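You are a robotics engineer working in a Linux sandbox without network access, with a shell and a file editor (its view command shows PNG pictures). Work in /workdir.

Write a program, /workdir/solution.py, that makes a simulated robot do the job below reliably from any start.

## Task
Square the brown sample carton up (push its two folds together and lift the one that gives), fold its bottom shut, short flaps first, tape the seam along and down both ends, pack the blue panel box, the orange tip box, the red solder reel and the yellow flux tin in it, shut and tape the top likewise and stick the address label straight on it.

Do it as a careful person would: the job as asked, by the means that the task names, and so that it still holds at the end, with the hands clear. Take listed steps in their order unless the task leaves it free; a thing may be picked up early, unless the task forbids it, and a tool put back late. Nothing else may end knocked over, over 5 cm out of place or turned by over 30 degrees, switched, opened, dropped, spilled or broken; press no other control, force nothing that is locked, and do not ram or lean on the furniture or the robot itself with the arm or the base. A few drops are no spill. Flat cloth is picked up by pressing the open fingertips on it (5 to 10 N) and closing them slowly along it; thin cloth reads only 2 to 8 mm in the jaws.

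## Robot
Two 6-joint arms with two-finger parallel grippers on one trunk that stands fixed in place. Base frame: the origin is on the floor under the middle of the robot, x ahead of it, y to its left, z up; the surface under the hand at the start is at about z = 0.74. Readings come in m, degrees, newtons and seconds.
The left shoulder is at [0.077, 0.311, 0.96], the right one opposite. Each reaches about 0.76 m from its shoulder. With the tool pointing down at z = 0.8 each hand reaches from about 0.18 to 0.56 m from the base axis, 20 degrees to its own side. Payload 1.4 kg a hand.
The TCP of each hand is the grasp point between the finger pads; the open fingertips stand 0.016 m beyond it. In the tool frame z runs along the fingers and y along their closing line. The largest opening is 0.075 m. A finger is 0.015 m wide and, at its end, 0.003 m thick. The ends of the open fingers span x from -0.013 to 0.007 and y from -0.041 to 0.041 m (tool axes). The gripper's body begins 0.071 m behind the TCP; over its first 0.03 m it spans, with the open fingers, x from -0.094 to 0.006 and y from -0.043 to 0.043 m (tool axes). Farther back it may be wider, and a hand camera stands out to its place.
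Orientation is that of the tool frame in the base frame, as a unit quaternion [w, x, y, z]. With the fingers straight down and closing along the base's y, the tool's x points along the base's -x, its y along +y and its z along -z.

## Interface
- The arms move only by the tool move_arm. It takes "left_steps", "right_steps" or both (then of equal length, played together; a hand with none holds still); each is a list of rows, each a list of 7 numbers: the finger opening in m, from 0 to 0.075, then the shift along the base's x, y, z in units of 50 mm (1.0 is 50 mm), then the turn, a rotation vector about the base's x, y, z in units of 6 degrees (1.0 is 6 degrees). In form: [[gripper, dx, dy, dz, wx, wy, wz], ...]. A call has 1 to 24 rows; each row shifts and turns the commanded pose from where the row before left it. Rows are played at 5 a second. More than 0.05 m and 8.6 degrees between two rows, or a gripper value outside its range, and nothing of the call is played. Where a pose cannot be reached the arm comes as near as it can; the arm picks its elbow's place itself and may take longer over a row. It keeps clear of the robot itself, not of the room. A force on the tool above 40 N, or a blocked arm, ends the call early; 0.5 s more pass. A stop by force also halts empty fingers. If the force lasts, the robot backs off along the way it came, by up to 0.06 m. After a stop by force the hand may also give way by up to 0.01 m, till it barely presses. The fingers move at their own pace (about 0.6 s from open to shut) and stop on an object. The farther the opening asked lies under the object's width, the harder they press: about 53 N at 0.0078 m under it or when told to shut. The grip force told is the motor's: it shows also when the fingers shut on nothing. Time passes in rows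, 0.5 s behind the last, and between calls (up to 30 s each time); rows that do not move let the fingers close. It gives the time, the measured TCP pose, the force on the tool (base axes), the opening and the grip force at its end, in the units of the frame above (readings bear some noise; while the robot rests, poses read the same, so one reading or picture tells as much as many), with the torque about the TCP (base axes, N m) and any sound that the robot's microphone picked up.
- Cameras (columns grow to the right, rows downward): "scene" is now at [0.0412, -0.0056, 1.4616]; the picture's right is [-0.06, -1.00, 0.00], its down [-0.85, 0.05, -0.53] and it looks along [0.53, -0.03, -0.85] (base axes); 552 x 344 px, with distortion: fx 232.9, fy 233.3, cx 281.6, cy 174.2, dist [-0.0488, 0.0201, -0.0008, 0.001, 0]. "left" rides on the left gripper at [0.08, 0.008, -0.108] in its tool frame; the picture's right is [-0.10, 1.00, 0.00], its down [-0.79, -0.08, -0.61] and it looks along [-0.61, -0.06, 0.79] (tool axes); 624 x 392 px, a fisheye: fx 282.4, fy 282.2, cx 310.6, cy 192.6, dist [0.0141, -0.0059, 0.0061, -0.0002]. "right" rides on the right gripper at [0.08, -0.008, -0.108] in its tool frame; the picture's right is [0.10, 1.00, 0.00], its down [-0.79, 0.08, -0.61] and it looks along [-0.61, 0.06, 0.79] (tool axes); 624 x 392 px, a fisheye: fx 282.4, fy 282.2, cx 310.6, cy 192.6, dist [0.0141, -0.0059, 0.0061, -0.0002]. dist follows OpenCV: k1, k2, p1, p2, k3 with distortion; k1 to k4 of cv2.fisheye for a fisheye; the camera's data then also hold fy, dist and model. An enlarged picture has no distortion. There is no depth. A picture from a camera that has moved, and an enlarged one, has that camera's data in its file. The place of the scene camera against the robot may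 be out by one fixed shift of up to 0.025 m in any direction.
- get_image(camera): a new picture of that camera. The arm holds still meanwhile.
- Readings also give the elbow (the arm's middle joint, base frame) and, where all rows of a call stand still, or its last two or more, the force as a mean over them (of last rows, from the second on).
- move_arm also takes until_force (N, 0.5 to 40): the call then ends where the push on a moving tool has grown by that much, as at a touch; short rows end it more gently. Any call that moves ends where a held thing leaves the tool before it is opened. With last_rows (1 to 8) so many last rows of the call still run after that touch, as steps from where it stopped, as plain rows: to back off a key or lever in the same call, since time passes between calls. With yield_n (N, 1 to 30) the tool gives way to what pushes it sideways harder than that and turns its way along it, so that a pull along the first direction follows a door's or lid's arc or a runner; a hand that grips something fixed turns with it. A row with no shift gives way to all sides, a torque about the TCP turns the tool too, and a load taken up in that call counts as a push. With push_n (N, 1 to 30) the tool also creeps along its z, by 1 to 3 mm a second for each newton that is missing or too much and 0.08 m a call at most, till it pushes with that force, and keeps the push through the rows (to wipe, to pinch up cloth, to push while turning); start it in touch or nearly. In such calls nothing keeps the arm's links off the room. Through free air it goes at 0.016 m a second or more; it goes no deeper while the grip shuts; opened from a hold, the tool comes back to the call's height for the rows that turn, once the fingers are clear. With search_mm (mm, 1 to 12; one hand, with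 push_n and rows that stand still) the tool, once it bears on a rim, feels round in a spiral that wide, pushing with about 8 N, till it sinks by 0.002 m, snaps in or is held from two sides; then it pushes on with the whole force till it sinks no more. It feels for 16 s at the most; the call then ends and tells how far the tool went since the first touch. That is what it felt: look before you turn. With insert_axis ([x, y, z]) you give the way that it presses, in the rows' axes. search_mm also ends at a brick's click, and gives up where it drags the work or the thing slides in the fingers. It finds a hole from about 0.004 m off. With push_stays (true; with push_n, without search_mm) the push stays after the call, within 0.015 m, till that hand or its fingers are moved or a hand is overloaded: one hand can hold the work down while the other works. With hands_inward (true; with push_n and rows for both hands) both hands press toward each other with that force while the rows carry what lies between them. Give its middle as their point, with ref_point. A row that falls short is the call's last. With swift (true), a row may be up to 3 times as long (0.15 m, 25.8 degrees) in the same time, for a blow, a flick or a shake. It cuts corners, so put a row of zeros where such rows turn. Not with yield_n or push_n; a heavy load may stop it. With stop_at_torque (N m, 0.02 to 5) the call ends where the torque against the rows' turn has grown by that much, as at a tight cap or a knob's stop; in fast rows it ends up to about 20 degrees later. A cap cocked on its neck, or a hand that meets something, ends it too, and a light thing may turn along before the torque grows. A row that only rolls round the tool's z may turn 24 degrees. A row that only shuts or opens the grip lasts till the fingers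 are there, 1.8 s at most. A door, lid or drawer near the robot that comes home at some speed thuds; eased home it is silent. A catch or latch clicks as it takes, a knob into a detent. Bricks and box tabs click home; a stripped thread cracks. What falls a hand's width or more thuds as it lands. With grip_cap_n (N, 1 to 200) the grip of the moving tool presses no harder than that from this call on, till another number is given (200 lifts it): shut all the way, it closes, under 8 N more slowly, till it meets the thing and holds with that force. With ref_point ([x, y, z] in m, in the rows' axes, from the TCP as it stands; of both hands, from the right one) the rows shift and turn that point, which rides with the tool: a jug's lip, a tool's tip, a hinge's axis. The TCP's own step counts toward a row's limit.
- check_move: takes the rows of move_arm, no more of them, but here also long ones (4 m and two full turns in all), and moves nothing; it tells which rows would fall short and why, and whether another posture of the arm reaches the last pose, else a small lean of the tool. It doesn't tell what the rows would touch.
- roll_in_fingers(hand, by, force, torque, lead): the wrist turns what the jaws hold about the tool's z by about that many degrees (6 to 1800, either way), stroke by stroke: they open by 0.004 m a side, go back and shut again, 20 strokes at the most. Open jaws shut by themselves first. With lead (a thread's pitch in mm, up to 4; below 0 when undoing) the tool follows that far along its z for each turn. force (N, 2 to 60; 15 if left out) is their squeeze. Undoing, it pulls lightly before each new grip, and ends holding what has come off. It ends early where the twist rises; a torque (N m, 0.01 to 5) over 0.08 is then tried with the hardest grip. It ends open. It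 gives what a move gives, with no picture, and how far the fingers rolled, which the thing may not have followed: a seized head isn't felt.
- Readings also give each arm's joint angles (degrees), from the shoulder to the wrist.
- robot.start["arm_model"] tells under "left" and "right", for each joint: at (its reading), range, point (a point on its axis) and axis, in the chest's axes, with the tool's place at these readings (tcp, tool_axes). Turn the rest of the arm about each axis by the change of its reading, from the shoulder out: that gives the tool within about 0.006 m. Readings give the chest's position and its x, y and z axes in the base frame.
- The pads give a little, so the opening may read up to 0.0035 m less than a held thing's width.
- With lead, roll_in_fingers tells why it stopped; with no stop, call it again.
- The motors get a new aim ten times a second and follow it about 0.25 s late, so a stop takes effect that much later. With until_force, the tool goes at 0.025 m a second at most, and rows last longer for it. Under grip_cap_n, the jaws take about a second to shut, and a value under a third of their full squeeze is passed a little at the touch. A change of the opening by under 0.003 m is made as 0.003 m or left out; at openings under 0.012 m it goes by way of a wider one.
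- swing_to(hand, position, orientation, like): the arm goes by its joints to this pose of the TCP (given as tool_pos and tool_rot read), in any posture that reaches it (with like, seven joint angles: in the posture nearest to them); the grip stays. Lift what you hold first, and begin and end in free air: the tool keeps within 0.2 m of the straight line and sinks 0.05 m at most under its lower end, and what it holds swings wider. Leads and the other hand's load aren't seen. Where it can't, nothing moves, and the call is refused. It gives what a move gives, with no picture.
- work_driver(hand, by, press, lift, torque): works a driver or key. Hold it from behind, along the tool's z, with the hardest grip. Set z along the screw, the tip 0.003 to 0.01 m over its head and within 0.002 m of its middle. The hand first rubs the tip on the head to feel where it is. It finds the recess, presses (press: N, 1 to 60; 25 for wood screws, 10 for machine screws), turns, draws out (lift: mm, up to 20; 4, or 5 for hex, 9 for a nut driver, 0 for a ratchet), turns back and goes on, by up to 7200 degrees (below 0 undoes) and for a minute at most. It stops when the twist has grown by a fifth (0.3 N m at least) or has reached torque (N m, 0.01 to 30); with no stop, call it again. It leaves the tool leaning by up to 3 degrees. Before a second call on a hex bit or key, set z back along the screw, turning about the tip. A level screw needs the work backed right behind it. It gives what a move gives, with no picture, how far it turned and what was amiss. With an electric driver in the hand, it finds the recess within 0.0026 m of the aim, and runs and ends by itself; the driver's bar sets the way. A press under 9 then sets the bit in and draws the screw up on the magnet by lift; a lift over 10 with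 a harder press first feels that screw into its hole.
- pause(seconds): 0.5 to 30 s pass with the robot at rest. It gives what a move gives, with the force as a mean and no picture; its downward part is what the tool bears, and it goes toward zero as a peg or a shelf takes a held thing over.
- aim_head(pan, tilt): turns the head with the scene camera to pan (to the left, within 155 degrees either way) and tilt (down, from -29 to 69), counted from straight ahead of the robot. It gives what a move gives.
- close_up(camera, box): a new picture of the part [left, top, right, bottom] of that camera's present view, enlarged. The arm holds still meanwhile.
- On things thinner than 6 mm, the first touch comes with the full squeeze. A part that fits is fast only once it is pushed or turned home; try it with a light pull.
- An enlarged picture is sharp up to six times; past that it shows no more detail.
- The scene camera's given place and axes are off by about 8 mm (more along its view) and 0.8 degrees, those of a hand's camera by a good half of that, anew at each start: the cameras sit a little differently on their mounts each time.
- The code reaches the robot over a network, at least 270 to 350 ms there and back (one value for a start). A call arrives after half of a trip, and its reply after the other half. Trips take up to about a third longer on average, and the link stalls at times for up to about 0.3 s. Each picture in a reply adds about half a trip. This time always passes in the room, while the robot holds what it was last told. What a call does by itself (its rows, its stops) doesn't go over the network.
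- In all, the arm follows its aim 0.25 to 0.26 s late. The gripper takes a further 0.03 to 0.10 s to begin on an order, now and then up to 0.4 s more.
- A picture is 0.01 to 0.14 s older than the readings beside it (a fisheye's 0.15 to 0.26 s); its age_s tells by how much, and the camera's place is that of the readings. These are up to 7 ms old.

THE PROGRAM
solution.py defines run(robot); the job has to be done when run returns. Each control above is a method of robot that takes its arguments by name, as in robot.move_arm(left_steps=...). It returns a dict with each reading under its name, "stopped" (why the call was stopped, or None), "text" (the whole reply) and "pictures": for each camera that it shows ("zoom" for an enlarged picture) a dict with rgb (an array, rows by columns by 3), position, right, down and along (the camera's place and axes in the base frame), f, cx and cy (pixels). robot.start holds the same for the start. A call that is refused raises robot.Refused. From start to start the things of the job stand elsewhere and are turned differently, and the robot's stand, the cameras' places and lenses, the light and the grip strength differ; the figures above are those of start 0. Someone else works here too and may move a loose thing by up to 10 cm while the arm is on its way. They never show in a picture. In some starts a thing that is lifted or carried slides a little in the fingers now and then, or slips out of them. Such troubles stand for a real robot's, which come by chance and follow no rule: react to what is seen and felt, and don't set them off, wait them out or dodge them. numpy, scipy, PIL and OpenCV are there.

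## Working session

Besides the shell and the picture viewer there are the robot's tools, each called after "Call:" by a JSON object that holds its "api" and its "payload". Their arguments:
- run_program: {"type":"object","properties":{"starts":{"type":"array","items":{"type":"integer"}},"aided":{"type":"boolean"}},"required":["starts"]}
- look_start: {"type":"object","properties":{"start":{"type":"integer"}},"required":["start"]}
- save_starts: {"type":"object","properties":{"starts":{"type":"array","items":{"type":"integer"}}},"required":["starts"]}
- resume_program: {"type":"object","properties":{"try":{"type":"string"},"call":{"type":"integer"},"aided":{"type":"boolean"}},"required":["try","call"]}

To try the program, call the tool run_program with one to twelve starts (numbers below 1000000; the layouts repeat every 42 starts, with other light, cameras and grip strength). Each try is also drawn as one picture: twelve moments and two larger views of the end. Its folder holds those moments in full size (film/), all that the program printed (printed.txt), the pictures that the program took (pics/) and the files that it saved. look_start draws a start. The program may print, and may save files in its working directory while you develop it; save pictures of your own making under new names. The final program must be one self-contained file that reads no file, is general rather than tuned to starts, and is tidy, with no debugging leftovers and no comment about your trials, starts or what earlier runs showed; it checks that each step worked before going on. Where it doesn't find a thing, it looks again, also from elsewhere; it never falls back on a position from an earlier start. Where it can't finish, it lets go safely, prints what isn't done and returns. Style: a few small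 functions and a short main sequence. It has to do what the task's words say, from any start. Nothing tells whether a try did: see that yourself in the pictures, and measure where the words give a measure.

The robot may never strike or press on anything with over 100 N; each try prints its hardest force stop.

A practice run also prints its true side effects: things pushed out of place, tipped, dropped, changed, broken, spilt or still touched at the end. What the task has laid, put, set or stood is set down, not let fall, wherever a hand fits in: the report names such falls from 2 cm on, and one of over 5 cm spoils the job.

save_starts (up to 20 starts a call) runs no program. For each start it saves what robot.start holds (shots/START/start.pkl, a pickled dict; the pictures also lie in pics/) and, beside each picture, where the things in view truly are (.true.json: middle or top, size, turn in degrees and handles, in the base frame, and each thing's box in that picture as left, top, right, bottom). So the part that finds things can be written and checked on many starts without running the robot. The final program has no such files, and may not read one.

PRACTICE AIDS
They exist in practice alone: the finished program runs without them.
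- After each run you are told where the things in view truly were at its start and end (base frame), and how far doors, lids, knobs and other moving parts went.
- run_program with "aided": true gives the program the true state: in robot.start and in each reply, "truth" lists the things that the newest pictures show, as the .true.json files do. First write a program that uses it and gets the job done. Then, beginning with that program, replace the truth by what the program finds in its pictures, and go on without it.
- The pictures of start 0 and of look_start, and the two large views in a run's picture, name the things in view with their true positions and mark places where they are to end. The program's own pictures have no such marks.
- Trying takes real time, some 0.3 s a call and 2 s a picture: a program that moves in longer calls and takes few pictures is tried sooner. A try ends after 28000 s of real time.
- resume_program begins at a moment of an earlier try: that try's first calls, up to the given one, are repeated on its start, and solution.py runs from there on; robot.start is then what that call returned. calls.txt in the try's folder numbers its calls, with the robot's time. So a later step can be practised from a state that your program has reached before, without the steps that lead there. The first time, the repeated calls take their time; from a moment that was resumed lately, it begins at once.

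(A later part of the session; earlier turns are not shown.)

```bash
cd /workdir && ls -la . src dev && wc -l src/*.py && cat src/a_geom.py
```

```text
.:
total 80
drwxr-xr-x 10 agent agent  4096 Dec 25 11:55 .
drwxr-xr-x 22 root  root   4096 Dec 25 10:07 ..
drwxr-xr-x  2 agent agent  4096 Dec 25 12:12 __pycache__
drwxr-xr-x  2 agent agent  4096 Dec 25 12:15 dev
drwxr-xr-x  2 agent agent  4096 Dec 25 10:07 pics
drwxr-xr-x 59 agent agent  4096 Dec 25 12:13 runs
drwxr-xr-x 22 agent agent  4096 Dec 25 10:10 shots
-rw-r--r--  1 agent agent 38170 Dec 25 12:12 solution.py
drwxr-xr-x  2 agent agent  4096 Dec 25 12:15 src
drwxr-xr-x  3 agent agent  4096 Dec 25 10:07 start0
drwxr-xr-x  2 agent agent  4096 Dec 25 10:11 view

dev:
total 236
drwxr-xr-x  2 agent agent  4096 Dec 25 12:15 .
drwxr-xr-x 10 agent agent  4096 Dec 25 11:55 ..
-rw-r--r--  1 agent agent  4573 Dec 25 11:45 _state.py
-rw-r--r--  1 agent agent  2062 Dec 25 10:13 base.py
-rw-r--r--  1 agent agent   724 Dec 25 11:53 c1.py
-rw-r--r--  1 agent agent  1095 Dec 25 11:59 col.py
-rw-r--r--  1 agent agent  3089 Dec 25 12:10 dbg.py
-rw-r--r--  1 agent agent  1150 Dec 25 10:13 e1.py
-rw-r--r--  1 agent agent   613 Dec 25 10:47 e10.py
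-rw-r--r--  1 agent agent   818 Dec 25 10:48 e11.py
-rw-r--r--  1 agent agent  1571 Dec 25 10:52 e12.py
-rw-r--r--  1 agent agent   854 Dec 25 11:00 e13.py
-rw-r--r--  1 agent agent  1037 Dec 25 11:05 e14.py
-rw-r--r--  1 agent agent   437 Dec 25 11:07 e15.py
-rw-r--r--  1 agent agent   912 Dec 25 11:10 e16.py
-rw-r--r--  1 agent agent  1004 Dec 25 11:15 e17.py
-rw-r--r--  1 agent agent   699 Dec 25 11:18 e18.py
-rw-r--r--  1 agent agent  1158 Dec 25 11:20 e19.py
-rw-r--r--  1 agent agent   484 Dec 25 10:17 e2.py
-rw-r--r--  1 agent agent  2771 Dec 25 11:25 e20.py
-rw-r--r--  1 agent agent  1688 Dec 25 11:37 e21.py
-rw-r--r--  1 agent agent   515 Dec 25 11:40 e22.py
-rw-r--r--  1 agent agent   787 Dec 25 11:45 e23.py
-rw-r--r--  1 agent agent  1387 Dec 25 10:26 e3.py
-rw-r--r--  1 agent agent   673 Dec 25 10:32 e4.py
-rw-r--r--  1 agent agent  1383 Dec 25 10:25 e5.py
-rw-r--r--  1 agent agent   661 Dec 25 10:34 e6.py
-rw-r--r--  1 agent agent  1258 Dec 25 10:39 e7.py
-rw-r--r--  1 agent agent   725 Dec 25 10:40 e8.py
-rw-r--r--  1 agent agent  1270 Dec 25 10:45 e9.py
-rw-r--r--  1 agent agent  1524 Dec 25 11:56 fake.py
-rwxr-xr-x  1 agent agent    67 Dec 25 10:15 last
-rw-r--r--  1 agent agent  2045 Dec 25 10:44 lay.py
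-rw-r--r--  1 agent agent   944 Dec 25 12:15 lib.py
-rwxr-xr-x  1 agent agent   140 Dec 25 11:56 mk
-rw-r--r--  1 agent agent   452 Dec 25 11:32 names.py
-rw-r--r--  1 agent agent  1351 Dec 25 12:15 offline.py
-rw-r--r--  1 agent agent  1093 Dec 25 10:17 ortho.py
-rw-r--r--  1 agent agent  1276 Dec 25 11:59 ov.py
-rw-r--r--  1 agent agent 17446 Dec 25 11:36 rig.py
-rw-r--r--  1 agent agent  1377 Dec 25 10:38 s1.py
-rw-r--r--  1 agent agent  1480 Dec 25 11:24 s2.py
-rw-r--r--  1 agent agent  1763 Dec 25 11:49 s3.py
-rw-r--r--  1 agent agent  1542 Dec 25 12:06 s4.py
-rw-r--r--  1 agent agent   420 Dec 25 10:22 scene0.py
-rwxr-xr-x  1 agent agent   214 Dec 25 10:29 state
-rw-r--r--  1 agent agent   942 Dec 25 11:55 t1.py
-rw-r--r--  1 agent agent  1224 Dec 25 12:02 t2.py
-rw-r--r--  1 agent agent  2079 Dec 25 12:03 t3.py
-rw-r--r--  1 agent agent  1049 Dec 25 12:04 t4.py
-rw-r--r--  1 agent agent   907 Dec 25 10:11 tile.py
-rwxr-xr-x  1 agent agent   210 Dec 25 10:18 v
-rw-r--r--  1 agent agent  1223 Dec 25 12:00 x1.py
-rw-r--r--  1 agent agent   323 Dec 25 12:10 x2.py

src:
total 68
drwxr-xr-x  2 agent agent 4096 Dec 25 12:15 .
drwxr-xr-x 10 agent agent 4096 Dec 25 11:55 ..
-rw-r--r--  1 agent agent 9198 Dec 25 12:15 a_geom.py
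-rw-r--r--  1 agent agent 8741 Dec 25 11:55 b_arms.py
-rw-r--r--  1 agent agent 7593 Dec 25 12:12 c_see.py
-rw-r--r--  1 agent agent 5497 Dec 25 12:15 d_things.py
-rw-r--r--  1 agent agent 7375 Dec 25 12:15 e_bench.py
-rw-r--r--  1 agent agent 6696 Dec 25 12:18 f_square.py
-rw-r--r--  1 agent agent 3789 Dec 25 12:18 g_carry.py
  251 src/a_geom.py
  170 src/b_arms.py
  148 src/c_see.py
  135 src/d_things.py
  150 src/e_bench.py
  137 src/f_square.py
   79 src/g_carry.py
 1070 total
"""Squares up, tapes, packs and labels the sample carton with two arms.

Lengths are in metres and angles in degrees, in the robot's base frame.
"""
from itertools import product
from typing import NamedTuple

import cv2
import numpy as np
from scipy.optimize import least_squares


# ---------------------------------------------------------------- geometry

X, Y, Z = np.eye(3)
NONE = np.zeros(3)
SIDE = {'left': 1, 'right': -1}
OTHER = {'left': 'right', 'right': 'left'}
TABLE = .74


class Trouble(Exception):
    """A step could not be done."""


def vec(*values):
    return np.array(values, float)


def norm(v):
    return float(np.linalg.norm(v))


def unit(v):
    return v / norm(v)


def sin(angle):
    return np.sin(np.radians(angle))


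def cos(angle):
    return np.cos(np.radians(angle))


def wrap(angle, period=360):
    return (angle + period / 2) % period - period / 2


def heading(angle):
    return vec(cos(angle), sin(angle), 0)


def angle_of(x, y):
    return np.degrees(np.arctan2(y, x))


def rot(axis, angle):
    return cv2.Rodrigues(unit(axis) * np.radians(angle))[0]


def rotvec(matrix):
    return cv2.Rodrigues(np.ascontiguousarray(matrix))[0].ravel()


def from_quaternion(q):
    return cv2.Rodrigues(2 * np.arctan2(norm(q[1:]), q[0]) * unit(vec(*q[1:]) + 1e-12))[0]


def to_quaternion(matrix):
    turn = rotvec(matrix) + 1e-12
    return [float(np.cos(norm(turn) / 2)), *map(float, unit(turn) * np.sin(norm(turn) / 2))]


def frame(z, x):
    """Axes with this z, and an x as near to the given one as can be."""
    z = unit(z)
    x = unit(x - z * (x @ z))
    return np.column_stack([x, np.cross(z, x), z])


def leaning(x, tilt=0, toward=None, lean=0):
    """A tool that points down, its camera on side x; the tip is tilted away from x, and leant toward a side."""
    axes = rot(np.cross(Z, x), tilt) @ frame(-Z, x)
    return axes if toward is None else rot(np.cross(toward, Z), lean) @ axes


class Box(NamedTuple):
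    middle: np.ndarray
    half: np.ndarray
    axes: np.ndarray = np.eye(3)

    def corners(self):
        signs = np.array([[i, j, k] for i in (-1, 1) for j in (-1, 1) for k in (-1, 1)])
        return self.middle + (signs * self.half) @ self.axes.T

    def gap(self, balls):
        """Distance from the box of each ball (x, y, z, radius); below 0 where they overlap."""
        out = np.abs((balls[..., :3] - self.middle) @ self.axes) - self.half
        return np.linalg.norm(np.maximum(out, 0), axis=-1) + np.minimum(out.max(-1), 0) - balls[..., 3]


def beads(a, b, radius, count):
    return np.c_[np.linspace(a, b, count), np.broadcast_to(radius, count)]


def placed(balls, origin, axes):
    centres = np.einsum('...ij,nj->...ni', axes, balls[:, :3]) + origin[..., None, :]
    return np.concatenate([centres, np.broadcast_to(balls[:, 3:], (*centres.shape[:-1], 1))], -1)


# ---------------------------------------------------------------- the arms' build

LOW = vec(-148, -88, 16, -88, 2, -118)
HIGH = vec(173, 118, 175, 88, 178, 118)
STIFFNESS = vec(80, 80, 80, 10, 10, 10)         # N m per radian
FRICTION = vec(1, 1, 1, .15, .15, .15)          # N m
TIP = vec(0, 0, .016)                           # the fingertips, in the tool's frame
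TRUNK = [Box(vec(0, 0, .88), vec(.15, .4, .025)), Box(vec(0, 0, 1.25), vec(.05, .05, .35))]


class Aim(NamedTuple):
    """Where a point that rides with the tool is to be, and the force that it is to press with."""
    point: np.ndarray
    axes: np.ndarray
    grip: float = 0.
    at: np.ndarray = TIP
    push: np.ndarray = NONE

    @property
    def tcp(self):
        return self.point - self.axes @ self.at

    def moved(self, shift):
        return self._replace(point=self.point + shift)

    def pressing(self, push):
        return self._replace(push=push)

    def opened(self, grip):
        return self._replace(grip=grip)


def touching(point, axes, toward):
    """Shut fingertips with that corner on the point which is foremost in this direction."""
    return Aim(point, axes, 0., TIP + vec(.007, .003, 0) * np.clip(3 * toward @ axes, -1, 1))


def spin(axis, angles):
    """Rotations about the axis with this index, for an array of angles."""
    i, j = (axis + 1) % 3, (axis + 2) % 3
    out = np.zeros((*np.shape(angles), 3, 3))
    out[..., axis, axis] = 1
    out[..., i, i] = out[..., j, j] = cos(angles)
    out[..., j, i] = sin(angles)
    out[..., i, j] = -out[..., j, i]
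    return out


def forward(hand, q):
    """TCP, tool axes, and the points that outline the links, at joint angles q."""
    s = SIDE[hand]
    axes = spin(2, -s * q[..., 0])
    shoulder = vec(.06, .3 * s, .96) + .02 * axes[..., 0]
    axes = axes @ spin(1, q[..., 1])
    elbow = shoulder + .264 * axes[..., 2]
    fore = axes @ spin(1, q[..., 2] - 90)
    pitch = elbow + fore @ vec(.245, 0, .06)
    axes = fore @ spin(1, q[..., 3])
    wrist = pitch + .074 * axes[..., 0]
    outline = shoulder, elbow, elbow + .05 * fore[..., 2], pitch, wrist, wrist + .04 * axes[..., 2]
    axes = axes @ spin(2, s * (q[..., 4] - 90)) @ spin(0, -s * q[..., 5])
    return wrist + axes @ vec(.1663, 0, -.044), axes @ np.array([Z, Y, -X]), outline


def inverse(hand, tcp, axes):
    """Joint angles for poses, whether in their range or not; the arm is stretched where it is too far."""
    s = SIDE[hand]
    wrist = tcp - axes @ vec(.044, 0, .1663) - vec(.06, .3 * s, .96)
    yaw = angle_of(wrist[..., 0], wrist[..., 1])
    axes = spin(2, -yaw) @ axes
    side = np.degrees(np.arcsin(np.clip(axes[..., 1, 2], -1, 1)))
    pitch = wrap(angle_of(axes[..., 0, 2], -axes[..., 2, 2]) - 90) + 90
    rest = spin(2, -side) @ spin(1, -pitch) @ axes
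    roll = angle_of(rest[..., 1, 1], rest[..., 2, 1])
    out, up = np.hypot(wrist[..., 0], wrist[..., 1]) - .02 - .074 * cos(pitch), wrist[..., 2] + .074 * sin(pitch)
    reach = np.hypot(out, up)
    bend = np.arccos(np.clip((.264 ** 2 + reach ** 2 - .245 ** 2 - .06 ** 2) / (.528 * reach), -1, 1))
    upper = angle_of(up, out) - np.degrees(bend)
    lower = angle_of(out - .264 * sin(upper), .264 * cos(upper) - up) + angle_of(.245, .06)
    return np.stack([-s * yaw, upper, wrap(lower - upper) + 90, wrap(pitch - lower), 90 + s * side, -s * roll], -1)


def joints(hand, aim):
    return inverse(hand, aim.tcp, aim.axes)


def jacobian(hand, q, at):
    tcp, axes, _ = forward(hand, q + np.vstack([np.zeros(6), .01 * np.eye(6)]))
    points = tcp + axes @ at
    turns = (axes[1:] @ axes[0].T)[:, (2, 0, 1), (1, 2, 0)]
    return np.c_[points[1:] - points[0], turns].T / np.radians(.01)


def hand_balls(width):
    """The gripper and its camera as balls, in the tool's frame."""
    parts = [beads((-.044, 0, -.11), (-.044, 0, -.166), .04, 3), beads((0, 0, -.135), (.07, 0, -.128), .01, 4),
             vec(.091, 0, -.122, .02)]
    thick = np.linspace(.003, .013, 7)
    for s in (1, -1):
        y = s * width / 2
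        parts += [beads((.004, y + s * .002, .013), (-.005, y + s * .013, -.06), thick, 7),
                  beads((-.005, y + s * .002, .013), (-.08, y + s * .013, -.06), thick, 7),
                  beads((-.012, s * .025, -.088), (-.076, s * .025, -.088), .02, 4)]
    return np.vstack(parts)


def arm_balls(hand, q, tool_balls):
    """An arm with the balls that ride on its tool, at joint angles q."""
    tcp, axes, (shoulder, elbow, crook, pitch, wrist, motor) = forward(hand, q)
    centres = np.concatenate([np.linspace(shoulder, elbow, 6, axis=-2)[..., 2:, :],
                              np.linspace(crook, pitch, 7, axis=-2), np.stack([wrist, motor], -2)], -2)
    links = np.concatenate([centres, np.full((*centres.shape[:-1], 1), .046)], -1)
    return np.concatenate([links, placed(tool_balls, tcp, axes)], -2)


def comfort(hand, aims, obstacles, load=None):
    """For each aim, 1 where the arm has ample room there and in its joints, and about 0 where it has none."""
    q = inverse(hand, np.array([aim.tcp for aim in aims]), np.array([aim.axes for aim in aims]))
    tool = hand_balls(aims[0].grip)
    need = np.minimum(.2 * (TIP[2] - tool[:, 2]), .022)
    if load is not None:
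        tool, need = np.vstack([tool, load]), np.r_[need, np.full(len(load), .012)]
    balls = arm_balls(hand, q, tool)
    need = np.r_[np.full(balls.shape[1] - len(need), .03), need]
    room = np.min([(box.gap(balls) + .004) / (need + .004) for box in obstacles + TRUNK], (0, 2))
    return np.minimum(np.minimum(room, 1), np.minimum(q - LOW, HIGH - q).min(-1) / 14)


def easiest(hand, way, obstacles, *ranges, load=None):
    """The most comfortable way(hand, *style), a list of aims, and its score; a range's first values are preferred."""
    ways = [way(hand, *style) for style in product(*ranges)]
    scores = comfort(hand, sum(ways, []), obstacles, load).reshape(len(ways), -1).min(1)
    scores -= .03 * np.sum(list(product(*(range(len(values)) for values in ranges))), 1)
    return ways[scores.argmax()], scores.max()


def together(way, obstacles, *ranges):
    """The easiest ways of both hands as stages ({hand: aim}), and the worse score."""
    ways, scores = zip(*(easiest(hand, way, obstacles, *ranges) for hand in SIDE))
    return [dict(zip(SIDE, aims)) for aims in zip(*ways)], min(scores)
```

```bash
cd /workdir && cat src/b_arms.py src/c_see.py
```

```text
# ---------------------------------------------------------------- moving the arms

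class Arms:
    """Moves the soft arms: by checked ways through free air, and with feedback where they touch."""

    def __init__(self, robot):
        self.robot = robot
        self.reading = robot.start
        self.sent = {hand: (*self.pose(hand), min(.075, self.width(hand))) for hand in SIDE}
        self.lead = {hand: np.zeros(6) for hand in SIDE}       # how far the joints' commands run ahead
        self.aim = {}
        self.load = {}                                         # balls of what a hand holds
        self.unsure = set()                                    # hands whose commanded pose a stop has changed
        self.sounds = ''
        self.random = np.random.default_rng(0)

    def call(self, name, **arguments):
        reply = getattr(self.robot, name)(**arguments)
        if 't' in reply:
            self.reading = reply
            self.sounds += ''.join(line for line in reply['text'].split('\n') if line.startswith('heard'))
        return reply

    def pose(self, hand):
        return vec(*self.reading[hand + '_tool_pos']), from_quaternion(self.reading[hand + '_tool_rot'])

    def point(self, hand, at=TIP):
        tcp, axes = self.pose(hand)
        return tcp + axes @ at

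    def width(self, hand):
        return self.reading[hand + '_gripper_width']

    def play(self, paths, step, **options):
        """Runs each hand through its list of (tcp, axes, opening); False if that was cut short."""
        rows, poses = {hand: [] for hand in paths}, {hand: [] for hand in paths}
        last = {hand: self.sent[hand] for hand in paths}
        for stage in zip(*paths.values()):
            stage = dict(zip(paths, stage))
            moves = {hand: (to[0] - last[hand][0], rotvec(to[1] @ last[hand][1].T)) for hand, to in stage.items()}
            count = max(max(norm(shift), norm(turn) * .3) for shift, turn in moves.values()) // step + 1
            for hand, (shift, turn) in moves.items():
                tcp, axes, grip = last[hand]
                for part in np.arange(1, count + 1) / count:
                    opening = float(np.clip(grip + part * (stage[hand][2] - grip), 0, .075))
                    rows[hand].append([opening, *map(float, np.r_[shift / .05, np.degrees(turn) / 6] / count)])
                    poses[hand].append((tcp + part * shift, cv2.Rodrigues(part * turn)[0] @ axes, opening))
            last = stage
        for first in range(0, len(rows[hand]), 24):
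            reply = self.call('move_arm', **{h + '_steps': rows[h][first:first + 24] for h in paths}, **options)
            stopped = reply['stopped'] or 'out of reach' in reply['text']
            for hand in paths:
                end = poses[hand][:first + 24][-1]
                self.sent[hand] = (*self.pose(hand), end[2]) if stopped else end
            if stopped:
                self.unsure |= set(paths)
                return False
        return True

    def command(self, hand, aim):
        """The pose to ask for so that the hand comes to its aim and presses there."""
        q = joints(hand, aim)
        strain = np.degrees(jacobian(hand, q, aim.at)[:3].T @ aim.push / STIFFNESS)
        return (*forward(hand, np.clip(q + self.lead[hand] + strain, LOW + .5, HIGH - .5))[:2], aim.grip)

    def glide(self, *stages, step=.015, **options):
        """Straight from one stage ({hand: aim}) to the next, without feedback."""
        self.aim.update(stages[-1])
        return self.play({hand: [self.command(hand, stage[hand]) for stage in stages] for hand in stages[0]},
                         step, **options)

    def correct(self, hand, aim, limit):
        """Adds to the lead what the hand lags behind its aim, except along its push. Returns that lag."""
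        tcp, axes = self.pose(hand)
        error = np.r_[aim.point - tcp - axes @ aim.at, rotvec(aim.axes @ axes.T)]
        lag = error[:3].copy()
        jac = jacobian(hand, joints(hand, aim), aim.at)
        if aim.push.any():
            along = np.r_[unit(aim.push), NONE]
            spring = along @ np.linalg.inv(jac / STIFFNESS @ jac.T)
            error -= along * (spring @ error) / (spring @ along)
            lag -= along[:3] * (lag @ along[:3])
        lead = self.lead[hand] + .8 * np.degrees(np.linalg.solve(jac, error))
        force = np.linalg.lstsq(jac[:3].T / FRICTION[:, None], STIFFNESS * np.radians(lead) / FRICTION, rcond=None)[0]
        self.lead[hand] = lead * min(1, limit / (norm(force) + 1e-9))
        return norm(lag)

    def follow(self, *stages, within=.004, limit=14, tries=3, step=.012):
        """From stage to stage with feedback, straining by `limit` newtons at most. Returns the last lag."""
        for stage in stages:
            for _ in range(tries):
                self.glide(stage, step=step)
                lag = max(self.correct(hand, aim, limit) for hand, aim in stage.items())
                if lag < within:
                    break
        return lag

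    def grip(self, hand, width, **options):
        self.aim[hand] = self.aim[hand].opened(width)
        self.play({hand: [(*self.sent[hand][:2], width)]}, 1, **options)

    def wait(self, seconds):
        self.call('pause', seconds=seconds)

    def tool_balls(self, hand, width):
        return np.vstack([hand_balls(width), *([self.load[hand]] if hand in self.load else [])])

    def clearance(self, hand, q, width, obstacles, other=True):
        """The least gap to the obstacles, the trunk and the other arm, at each of the joint angles q."""
        balls = arm_balls(hand, q, self.tool_balls(hand, width))
        gaps = np.min([box.gap(balls).min(-1) for box in obstacles + TRUNK], 0)
        if other:
            other = OTHER[hand]
            still = arm_balls(other, inverse(other, *self.pose(other)), self.tool_balls(other, self.width(other)))
            apart = np.linalg.norm(balls[..., None, :3] - still[:, :3], axis=-1) - balls[..., 3:] - still[:, 3]
            gaps = np.minimum(gaps, apart.min((-1, -2)))
        return gaps

    def plan(self, hand, aim, obstacles):
        """A short way in joint angles that keeps off everything, or None."""
        start, goal = inverse(hand, *self.pose(hand)), joints(hand, aim)
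        width = max(aim.grip, self.width(hand))
        ends = self.clearance(hand, np.array([start, goal]), width, obstacles) - .004

        def route(vias):
            nodes = [start, *vias, goal]
            return np.vstack([np.linspace(a, b, int(np.abs((b - a) * vec(1, 1, 1, .6, .6, .4)).max() / 2.5) + 2)[1:]
                              for a, b in zip(nodes, nodes[1:])])

        def free(way, margin):
            run = np.linalg.norm(np.diff(forward(hand, way)[0], axis=0, prepend=self.pose(hand)[0][None]), axis=1).cumsum()
            need = np.minimum(margin, np.minimum(ends[0] + run / 6, ends[1] + (run[-1] - run) / 6))
            return all((self.clearance(hand, way[part], width, obstacles) > need[part]).all()
                       for part in (slice(2, None, 5), slice(None)))

        if free(route([]), .035):
            return route([])
        for margin, spread in ((.035, 12), (.03, 25), (.015, 15), (.015, 40)):
            tries = [np.clip(start + np.outer(np.sort(self.random.random(count)), goal - start)
                             + self.random.normal(0, spread, (count, 6)) - vec(0, spread / 2, 0, 0, 0, 0),
                             LOW + 5, HIGH - 5) for count in (1, 2) * 100]
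            for way in sorted(map(route, tries), key=len):
                if free(way, margin):
                    return way
        return None

    def travel(self, hand, aim, obstacles):
        """Takes one hand through free air to its aim."""
        for _ in range(3):
            way = self.plan(hand, aim, obstacles)
            if way is None:
                raise Trouble('no free way for the %s arm' % hand)
            self.lead[hand], self.aim[hand] = np.zeros(6), aim
            tcps, axes, _ = forward(hand, np.clip(way[::-2][::-1], LOW + .5, HIGH - .5))
            if self.play({hand: [(*pose, aim.grip) for pose in zip(tcps, axes)]}, .04):
                return self.settle(hand)
        raise Trouble('the %s arm was stopped on its way' % hand)

    def settle(self, hand):
        """After a stop, tells the robot afresh which pose is commanded."""
        if hand in self.unsure:
            tcp, axes, _ = self.sent[hand]
            try:
                self.call('swing_to', hand=hand, position=list(map(float, tcp)), orientation=to_quaternion(axes),
                          like=self.reading[hand + '_joint angles'])
                self.unsure.discard(hand)
            except self.robot.Refused:
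                pass


# ---------------------------------------------------------------- seeing

# log(red / green) and log(blue / green), counted from the table's
HUES = {'table': (0, 0), 'blue': (-.12, .25), 'grey': (.23, -.25), 'card': (.45, -.59), 'tape': (.62, -.83),
        'orange': (.78, -.96), 'red': (1.1, -.36), 'pink': (.6, -.22), 'yellow': (.36, -1.3)}
COLOURS = [*HUES, 'dark', 'white']
FINGERS = np.array([(x, s * y, z) for s in (1, -1) for x, y, z in
                    ((.007, .003, .016), (-.008, .003, .016), (.007, .023, -.05), (-.07, .023, -.05))])


def logs(picture):
    return np.log(cv2.GaussianBlur(picture['rgb'].astype(np.float32), (0, 0), .8) + 8)


def table_colour(picture):
    """The commonest bluish colour."""
    light = logs(picture)
    blueness = light[..., 2] - light[..., 0]
    return np.median(light[blueness > .75 * np.percentile(blueness, 93)], 0)


class View:
    """A picture sorted into colours, with its camera corrected by `fix` (a shift and a turn)."""

    def __init__(self, picture, table, fix=np.zeros(6)):
        self.picture = picture
        self.correct(fix)
        self.matrix = np.array([[picture['f'], 0, picture['cx']], [0, picture.get('fy', picture['f']), picture['cy']],
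                                [0, 0, 1]])
        self.dist = vec(*picture.get('dist', np.zeros(5)))
        self.fisheye = picture.get('model') == 'fisheye'
        light = logs(picture) - table
        hue = light[..., (0, 2)] - light[..., 1:2]
        self.colour = np.argmin([((hue - centre) ** 2).sum(-1) for centre in HUES.values()], 0)
        grey = self.colour == COLOURS.index('grey')
        self.colour[grey & (light[..., 1] < -.05)] = COLOURS.index('dark')
        self.colour[grey & (light[..., 1] > .3)] = COLOURS.index('white')

    def correct(self, fix):
        self.origin = self.picture['position'] + fix[:3]
        self.axes = cv2.Rodrigues(fix[3:])[0] @ np.column_stack([self.picture[k] for k in ('right', 'down', 'along')])

    def project(self, points):
        local = (points - self.origin) @ self.axes
        flat = local[..., :2] / np.maximum(local[..., 2:], .01)
        radius, k = np.linalg.norm(flat, axis=-1, keepdims=True) + 1e-9, self.dist
        if self.fisheye:
            flat = flat / radius * np.arctan(radius) * np.polyval([*k[::-1], 1], np.arctan(radius) ** 2)
        else:
            flat = flat * (1 + k[0] * radius ** 2 + k[1] * radius ** 4)
        return flat * np.diag(self.matrix)[:2] + self.matrix[:2, 2]

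    def on_level(self, pixels, z):
        """Where the pixels' rays meet the height z."""
        undistort = cv2.fisheye.undistortPoints if self.fisheye else cv2.undistortPoints
        flat = undistort(np.reshape(pixels, (-1, 1, 2)).astype(float), self.matrix, self.dist)[:, 0]
        rays = np.c_[flat, np.ones(len(flat))] @ self.axes.T
        return self.origin + rays * (z - self.origin[2]) / rays[:, 2:]

    def has(self, colours):
        return np.isin(self.colour, [COLOURS.index(name) for name in colours.split()])

    def draw(self, solids):
        """The mask of convex solids, each given by its corners."""
        mask = np.zeros(self.colour.shape, np.uint8)
        for corners in solids:
            pixels = np.clip(self.project(corners) * 16, -1e6, 1e6).astype(np.int32)
            cv2.fillConvexPoly(mask, cv2.convexHull(pixels), 1, shift=4)
        return mask

    def share(self, solids, colours, outside=()):
        """How much of the solids' outline has these colours."""
        mask = self.draw(solids) > self.draw(outside)
        return self.has(colours)[mask].mean() if mask.any() else 0.

    def blobs(self, colours, z, outside=()):
        """The patches of these colours as points at height z, the largest first."""
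        mask = cv2.morphologyEx((self.has(colours) > self.draw(outside)).astype(np.uint8), cv2.MORPH_OPEN, np.ones((2, 2)))
        count, labels, stats, _ = cv2.connectedComponentsWithStats(mask)
        order = 1 + np.argsort(-stats[1:, cv2.CC_STAT_AREA])
        return [self.on_level(np.argwhere(labels == i)[:, ::-1], z) for i in order[:8] if stats[i, cv2.CC_STAT_AREA] > 8]

    def fit(self, looks, guesses, steps, outside=()):
        """The values for which looks(values), a list of (colours, solids), covers its colours best, and the score."""
        other = np.where(self.has('table'), -1, -.2)
        worth = {colours: np.where(self.has(colours) > self.draw(outside), 1, other).astype(np.float32)
                 for colours, _ in looks(guesses[0])}

        def score(values):
            total, covered = 0., np.zeros(self.colour.shape, np.uint8)
            for colours, solids in looks(values):
                mask = cv2.subtract(self.draw(solids), covered)
                total += cv2.mean(worth[colours], mask)[0] * cv2.countNonZero(mask)
                covered |= mask
            return total

        def climb(values, sizes):
            best = score(values)
            moves = np.diag(steps)[np.nonzero(steps)]
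            for size in sizes:
                before = None
                while before != best:
                    before = best
                    for move in np.vstack([moves, -moves]) * size:
                        while (tried := score(values + move)) > best:
                            best, values = tried, values + move
            return values, best

        guesses = sorted((vec(*guess) for guess in guesses), key=score)[-4:]
        return climb(max((climb(guess, (4, 2)) for guess in guesses), key=lambda found: found[1])[0], (1, .5, .25))

    def fingertip(self, tcp, axes, reach):
        """The pixel of the shut fingers' tip, within `reach` of where it should be, and how well the wedge fits."""
        tip = tcp + axes @ TIP
        pixel = self.project(tip)
        scale = self.matrix[0, 0] / ((tip - self.origin) @ self.axes[:, 2])
        half, room = int(.022 * scale), int(reach * scale)
        edge = 2 * (half + room)
        column, row = np.clip(np.round(pixel), 0, np.array(self.colour.shape[::-1])).astype(int) + edge
        wedge = np.pad(self.draw([tcp + FINGERS @ axes.T]), edge)[row - half:row + half + 1, column - half:column + half + 1]
        ring = cv2.dilate(wedge, np.ones((half // 2 * 2 + 1,) * 2)) - wedge
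        template = (wedge / max(wedge.sum(), 1) - ring / max(ring.sum(), 1)).astype(np.float32)
        dark = np.pad(self.has('dark').astype(np.float32), edge, constant_values=.5)
        half += room
        match = cv2.matchTemplate(dark[row - half:row + half + 1, column - half:column + half + 1], template, cv2.TM_CCORR)
        _, quality, _, place = cv2.minMaxLoc(match)
        return pixel + place - room, quality


def camera_fix(sightings):
    """The scene camera's shift and turn that put the fingertips, each a (view, tcp, axes), where they are seen."""
    fix = np.zeros(6)
    for reach in (.055, .015):
        found = [(view, tcp + axes @ TIP, *view.fingertip(tcp, axes, reach)) for view, tcp, axes in sightings]
        found = [entry for entry in found if entry[3] > .6]

        def misses(fix):
            for view, *_ in sightings:
                view.correct(fix)
            return np.array([(view.project(tip) - pixel) / view.matrix[0, 0] * norm(tip - view.origin)
                             for view, tip, pixel, _ in found]).ravel()

        prior = vec(.02, .02, .02, .012, .012, .012)
        fix = least_squares(lambda fix: np.r_[misses(fix) / .003, fix / prior], fix, loss='soft_l1', x_scale=prior).x
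        agreeing = (np.linalg.norm(misses(fix).reshape(-1, 2), axis=1) < .01).sum()
    return fix, agreeing
```

```bash
cd /workdir && cat src/d_things.py src/e_bench.py
```

```text
# ---------------------------------------------------------------- the things

LENGTH, WIDTH, HEIGHT, FLAP = .227, .157, .1, .075      # the carton's outside
CARTON, GUN, FEEDER = 'carton', 'tape gun', 'label feeder'


class Spot(NamedTuple):
    """Where a thing stands on the table, how it is turned, and how far the carton's creases are bent."""
    x: float
    y: float
    yaw: float
    bend: float = 0.

    @property
    def axes(self):
        return spin(2, self.yaw)

    def at(self, x=0., y=0., z=0.):
        return vec(self.x, self.y, TABLE) + self.axes @ vec(x, y, z)

    def shifted(self, x=0., y=0., turn=0.):
        return Spot(*self.at(x, y)[:2], self.yaw + turn, self.bend)

    def toward(self, other, part):
        return Spot(*(vec(*self) + part * (vec(*other) - self)))

    def apart(self, other):
        """How far a point a hand's width from the middle is from its place in the other spot."""
        return norm(self.at() - other.at()) + .1 * abs(np.radians(self.yaw - other.yaw))

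    def box(self, x, y, z):
        """The box over these three ranges of the thing's own axes."""
        low, high = np.transpose([x, y, z])
        return Box(self.at(*(low + high) / 2), (high - low) / 2, self.axes)

    def block(self, length, width, height):
        return self.box((-length / 2, length / 2), (-width / 2, width / 2), (0, height))

    def drum(self, radius, heights, x=0., y=0.):
        rim = spin(2, np.arange(0, 360, 20))[..., 0] * radius
        return np.vstack([self.at(x, y, z) + rim for z in heights])


class Item(NamedTuple):
    colour: str
    size: tuple
    period: int             # the turn after which it looks the same; 0 if it is round
    bends = False

    def boxes(self, spot):
        return [spot.block(*self.size)]

    def looks(self, spot):
        solid = spot.block(*self.size).corners() if self.period else spot.drum(self.size[0] / 2, (0, self.size[2]))
        return [(self.colour, [solid])]


class Gun:
    """Lies on its side; x runs from the handle to the roller."""
    colour, size, period, bends = 'red', (.3, .125, .055), 360, False

    def boxes(self, spot):
        return [spot.box((-.154, -.02), (-.03, -.004), (0, .045)), spot.box((-.018, .092), (-.035, .05), (0, .058)),
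                spot.box((-.005, .08), (-.048, .063), (0, .058)), spot.box((.08, .154), (-.063, -.02), (0, .055))]

    def looks(self, spot):
        return [('red', [spot.box((-.1535, -.03), (-.028, -.006), (.014, .044)).corners(),
                         spot.drum(.034, (.055,), .037, .0075)]),
                ('tape orange', [spot.drum(.055, (.005, .053), .037, .0075)]),
                ('dark', [spot.drum(.0125, (.004, .054), .141, -.05)])]


class Feeder:
    """The label hangs over its edge toward -y."""
    colour, size, period, bends = 'dark', (.12, .118, .075), 360, False

    def boxes(self, spot):
        return [spot.block(*self.size), spot.box((-.031, .031), (-.083, 0), (.07, .076))]

    def looks(self, spot):
        return [('white', [spot.box((-.031, .031), (-.083, .017), (.074, .075)).corners()]),
                ('dark', [spot.box((-.059, .059), (-.05, .059), (0, .075)).corners()])]


class Flat:
    """The carton as it comes; the fold that gives is toward +x, and the bottom flaps are toward -y."""
    colour, size, period, bends = 'card', (.372, .246, .008), 180, False

    def boxes(self, spot):
        return [spot.block(*self.size)]

    def looks(self, spot):
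        return [('card', [spot.block(*self.size).corners()])]


class Tube:
    """The opened carton on its side; bend is the angle of its short walls to the table."""
    colour, size, period, bends = 'card', (.33, .246, .157), 180, True

    def boxes(self, spot):
        shift, height = .152 * cos(spot.bend), .152 * sin(spot.bend) + .005
        return [spot.box((part * shift - .114 + min(0, shift / 3), part * shift + .114 + max(0, shift / 3)),
                         (-.123, .123), (part * height, (part + 1 / 3) * height)) for part in (0, 1 / 3, 2 / 3)]

    def looks(self, spot):
        floor = spot.block(LENGTH, .246, .003).corners()
        return [('card', [np.vstack([floor, floor + spot.axes @ vec(cos(spot.bend), 0, sin(spot.bend)) * .153])])]


class Standing(NamedTuple):
    """The squared carton, x along its seam; bend is how far the pair of flaps being worked on is folded in."""
    rim: float              # the height of the upper creases
    pair: str
    colour, size, period, bends = 'card tape', (.3, .2, .24), 180, True

    def boxes(self, spot):
        short, long = (spot.bend, 0) if self.pair == 'short' else (90, spot.bend)
        flaps = []
        for turn, half, across, angle in ((0, .112, .072, short), (180, .112, .072, short),
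                                          (90, .0765, .11, long), (270, .0765, .11, long)):
            axes = spin(2, spot.yaw + turn) @ spin(1, -angle)
            flaps.append(Box(spot.shifted(turn=turn).at(half, 0, self.rim) + axes[:, 2] * FLAP / 2,
                             vec(.002, across, FLAP / 2), axes))
        return [spot.block(LENGTH, WIDTH, self.rim), *flaps]

    def looks(self, spot):
        return [(self.colour, [box.corners() for box in self.boxes(spot)])]


ITEMS = {'blue panel box': Item('blue', (.08, .046, .038), 180),
         'orange tip box': Item('orange tape', (.1, .032, .024), 180),
         'red solder reel': Item('red pink', (.052, .052, .032), 0),
         'yellow flux tin': Item('yellow', (.048, .048, .03), 0)}


class Bench:
    """What is known of the table and the things on it."""

    def __init__(self, arms):
        self.arms = arms
        self.fix = np.zeros(6)
        self.kinds = {GUN: Gun(), CARTON: Flat(), FEEDER: Feeder(), **ITEMS}
        self.spots = {}
        self.furniture = [Box(vec(.5, 0, .72), vec(.5, 1, .1)), Box(vec(.85, 0, .9), vec(.25, .35, .15)),
                          Box(vec(.5, .75, 1), vec(1, .2, 1))]
        self.park()
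        arms.call('aim_head', pan=0, tilt=55)
        self.table = table_colour(self.picture('get_image', camera='scene'))
        self.wide()

    def picture(self, name, **arguments):
        return next(iter(self.arms.call(name, **arguments)['pictures'].values()))

    def wide(self):
        self.whole = View(self.picture('get_image', camera='scene'), self.table, self.fix)
        return self.whole

    def close(self, point, half):
        """An enlarged view that reaches `half` above and below the point."""
        size = self.whole.colour.shape[::-1]
        half = vec(1.4, 1) * half * self.whole.matrix[0, 0] / ((point - self.whole.origin) @ self.whole.axes[:, 2])
        middle = np.clip(self.whole.project(point), half, size - half)
        box = [int(edge) for edge in (*(middle - half), *(middle + half))]
        self.detail = View(self.picture('close_up', camera='scene', box=box), self.table, self.fix)
        return self.detail

    def from_hand(self, hand):
        picture = self.picture('get_image', camera=hand)
        return View(picture, table_colour(picture))

    def things(self, *but):
        return [box for name, spot in self.spots.items() if name not in but for box in self.kinds[name].boxes(spot)]

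    def obstacles(self, *but):
        return self.furniture + self.things(*but)

    def go(self, stage, *but):
        """Takes the hands through free air to their aims, in whichever order that can be done."""
        waiting = []
        for hand, aim in stage.items():
            if self.arms.plan(hand, aim, self.obstacles(*but)) is None:
                waiting.append(hand)
            else:
                self.arms.travel(hand, aim, self.obstacles(*but))
        for hand in waiting:
            self.arms.travel(hand, stage[hand], self.obstacles(*but))

    def park(self, *hands):
        self.go({hand: Aim(vec(.25, .4 * SIDE[hand], .99), leaning(heading(-160 * SIDE[hand])))
                 for hand in hands or SIDE})

    def calibrate(self):
        """Corrects the scene camera's pose by where it sees the fingertips."""
        sightings = []
        for pair in (((.28, .12, .86), (.5, -.1, .86)), ((.5, .1, .86), (.28, -.12, .86)),
                     ((.38, .05, .86), (.44, -.28, .86)), ((.38, .07, .97), (.38, -.07, .97)),
                     ((.5, .2, .89), (.38, -.03, .86))):
            self.go({hand: Aim(vec(*point), leaning(-X, 15, -SIDE[hand] * Y, 35)) for hand, point in zip(SIDE, pair)})
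            view = self.close(np.mean(pair, 0), .18)
            for hand, s in SIDE.items():
                tcp, axes = self.arms.pose(hand)
                sightings.append((view, tcp + vec(.002, .007 * s, 0), axes))     # a leaning hand droops
        self.fix, agreeing = camera_fix(sightings)
        self.park()
        if agreeing < 6:
            raise Trouble('the scene camera does not see the fingertips')

    def survey(self):
        """Finds the table's edges, the board at its back, the wall beside it, and all things."""
        top = self.wide().blobs('table', TABLE)[0]
        (self.near, self.right), (far, self.left) = np.percentile(top[:, :2], (.2, 99.8), axis=0)
        self.near += .005
        self.back = far - .21
        self.furniture = [Box(vec(self.near + .35, 0, TABLE - .1), vec(.36, 1, .1)),
                          Box(vec(far, (self.left + self.right) / 2, .9), vec(.21, .24, .16)),
                          Box(vec(.5, self.left + .22, 1), vec(1, .2, 1))]
        for name in self.kinds:
            self.find(name)

    def hiding(self, name):
        """The outlines of what else is known to stand about."""
        return [self.furniture[1].corners(), TRUNK[0].corners()] * (name != CARTON) + [
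            solid for other, spot in self.spots.items() if other != name and self.kinds[other].size[2] > .01
            for _, solids in self.kinds[other].looks(spot) for solid in solids]

    def patches(self, name, view):
        """The places on the table where the view shows the thing's colour."""
        kind = self.kinds[name]
        middles = [np.median(patch, 0) for patch in view.blobs(kind.colour, TABLE + .7 * kind.size[2], self.hiding(name))]
        return [Spot(x, y, 0) for x, y, _ in middles if self.near < x < self.back + .1 and self.right < y < self.left][:4]

    def match(self, name, view, guesses):
        """The spot near one of the guesses where the view shows this thing, or None."""
        kind, hiding = self.kinds[name], self.hiding(name)
        values, _ = view.fit(lambda values: kind.looks(Spot(*values)), guesses,
                             (.002, .002, .2 / kind.size[0] * bool(kind.period), 2 * kind.bends), hiding)
        shares = [[view.share(solids, colours, hiding) for colours in (own, 'table')]
                  for own, solids in kind.looks(Spot(*values)) if kind.colour in own]
        return Spot(*values) if all(own > .2 and own > 2 * table for own, table in shares) else None

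    def search(self, name, view):
        """Where the thing is in this view, however it is turned, or None."""
        last = self.spots.get(name, Spot(0, 0, -90))
        guesses = [Spot(place.x, place.y, last.yaw + turn - self.kinds[name].period / 2, last.bend)
                   for place in self.patches(name, view) for turn in range(0, self.kinds[name].period + 1, 15)]
        return self.match(name, view, guesses) if guesses else None

    def close_on(self, name, spot):
        size = self.kinds[name].size
        return self.close(spot.at(z=size[2] / 2), .06 + .45 * max(size))

    def sightings(self, name):
        """Tries where the thing was, then all over the table, then again with the arms out of the way."""
        if name in self.spots:
            yield self.match(name, self.close_on(name, self.spots[name]), [self.spots[name]])
            self.wide()
        for _ in range(2):
            for place in self.patches(name, self.whole):
                yield self.search(name, self.close_on(name, place))
            self.park()
            self.wide()

    def find(self, name):
        spot = next(filter(None, self.sightings(name)), None)
        if spot is None:
            raise Trouble('the %s is nowhere to be seen' % name)
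        self.spots[name] = spot
        return spot

    def approach(self, name, plan):
        """Goes to the first stage of plan(spot), afresh if the thing has moved by then. Returns the other stages."""
        for _ in range(4):
            spot = self.spots[name]
            stages = plan(spot)
            self.go(stages[0])
            if self.find(name).apart(spot) < .012:
                return stages[1:]
        raise Trouble('the %s does not stay in one place' % name)

    def room(self, points, *but):
        """How far the points are from the nearest thing."""
        balls = np.c_[points, np.zeros(len(points))]
        return min(box.gap(balls).min() for box in self.furniture[1:] + self.things(*but))
```

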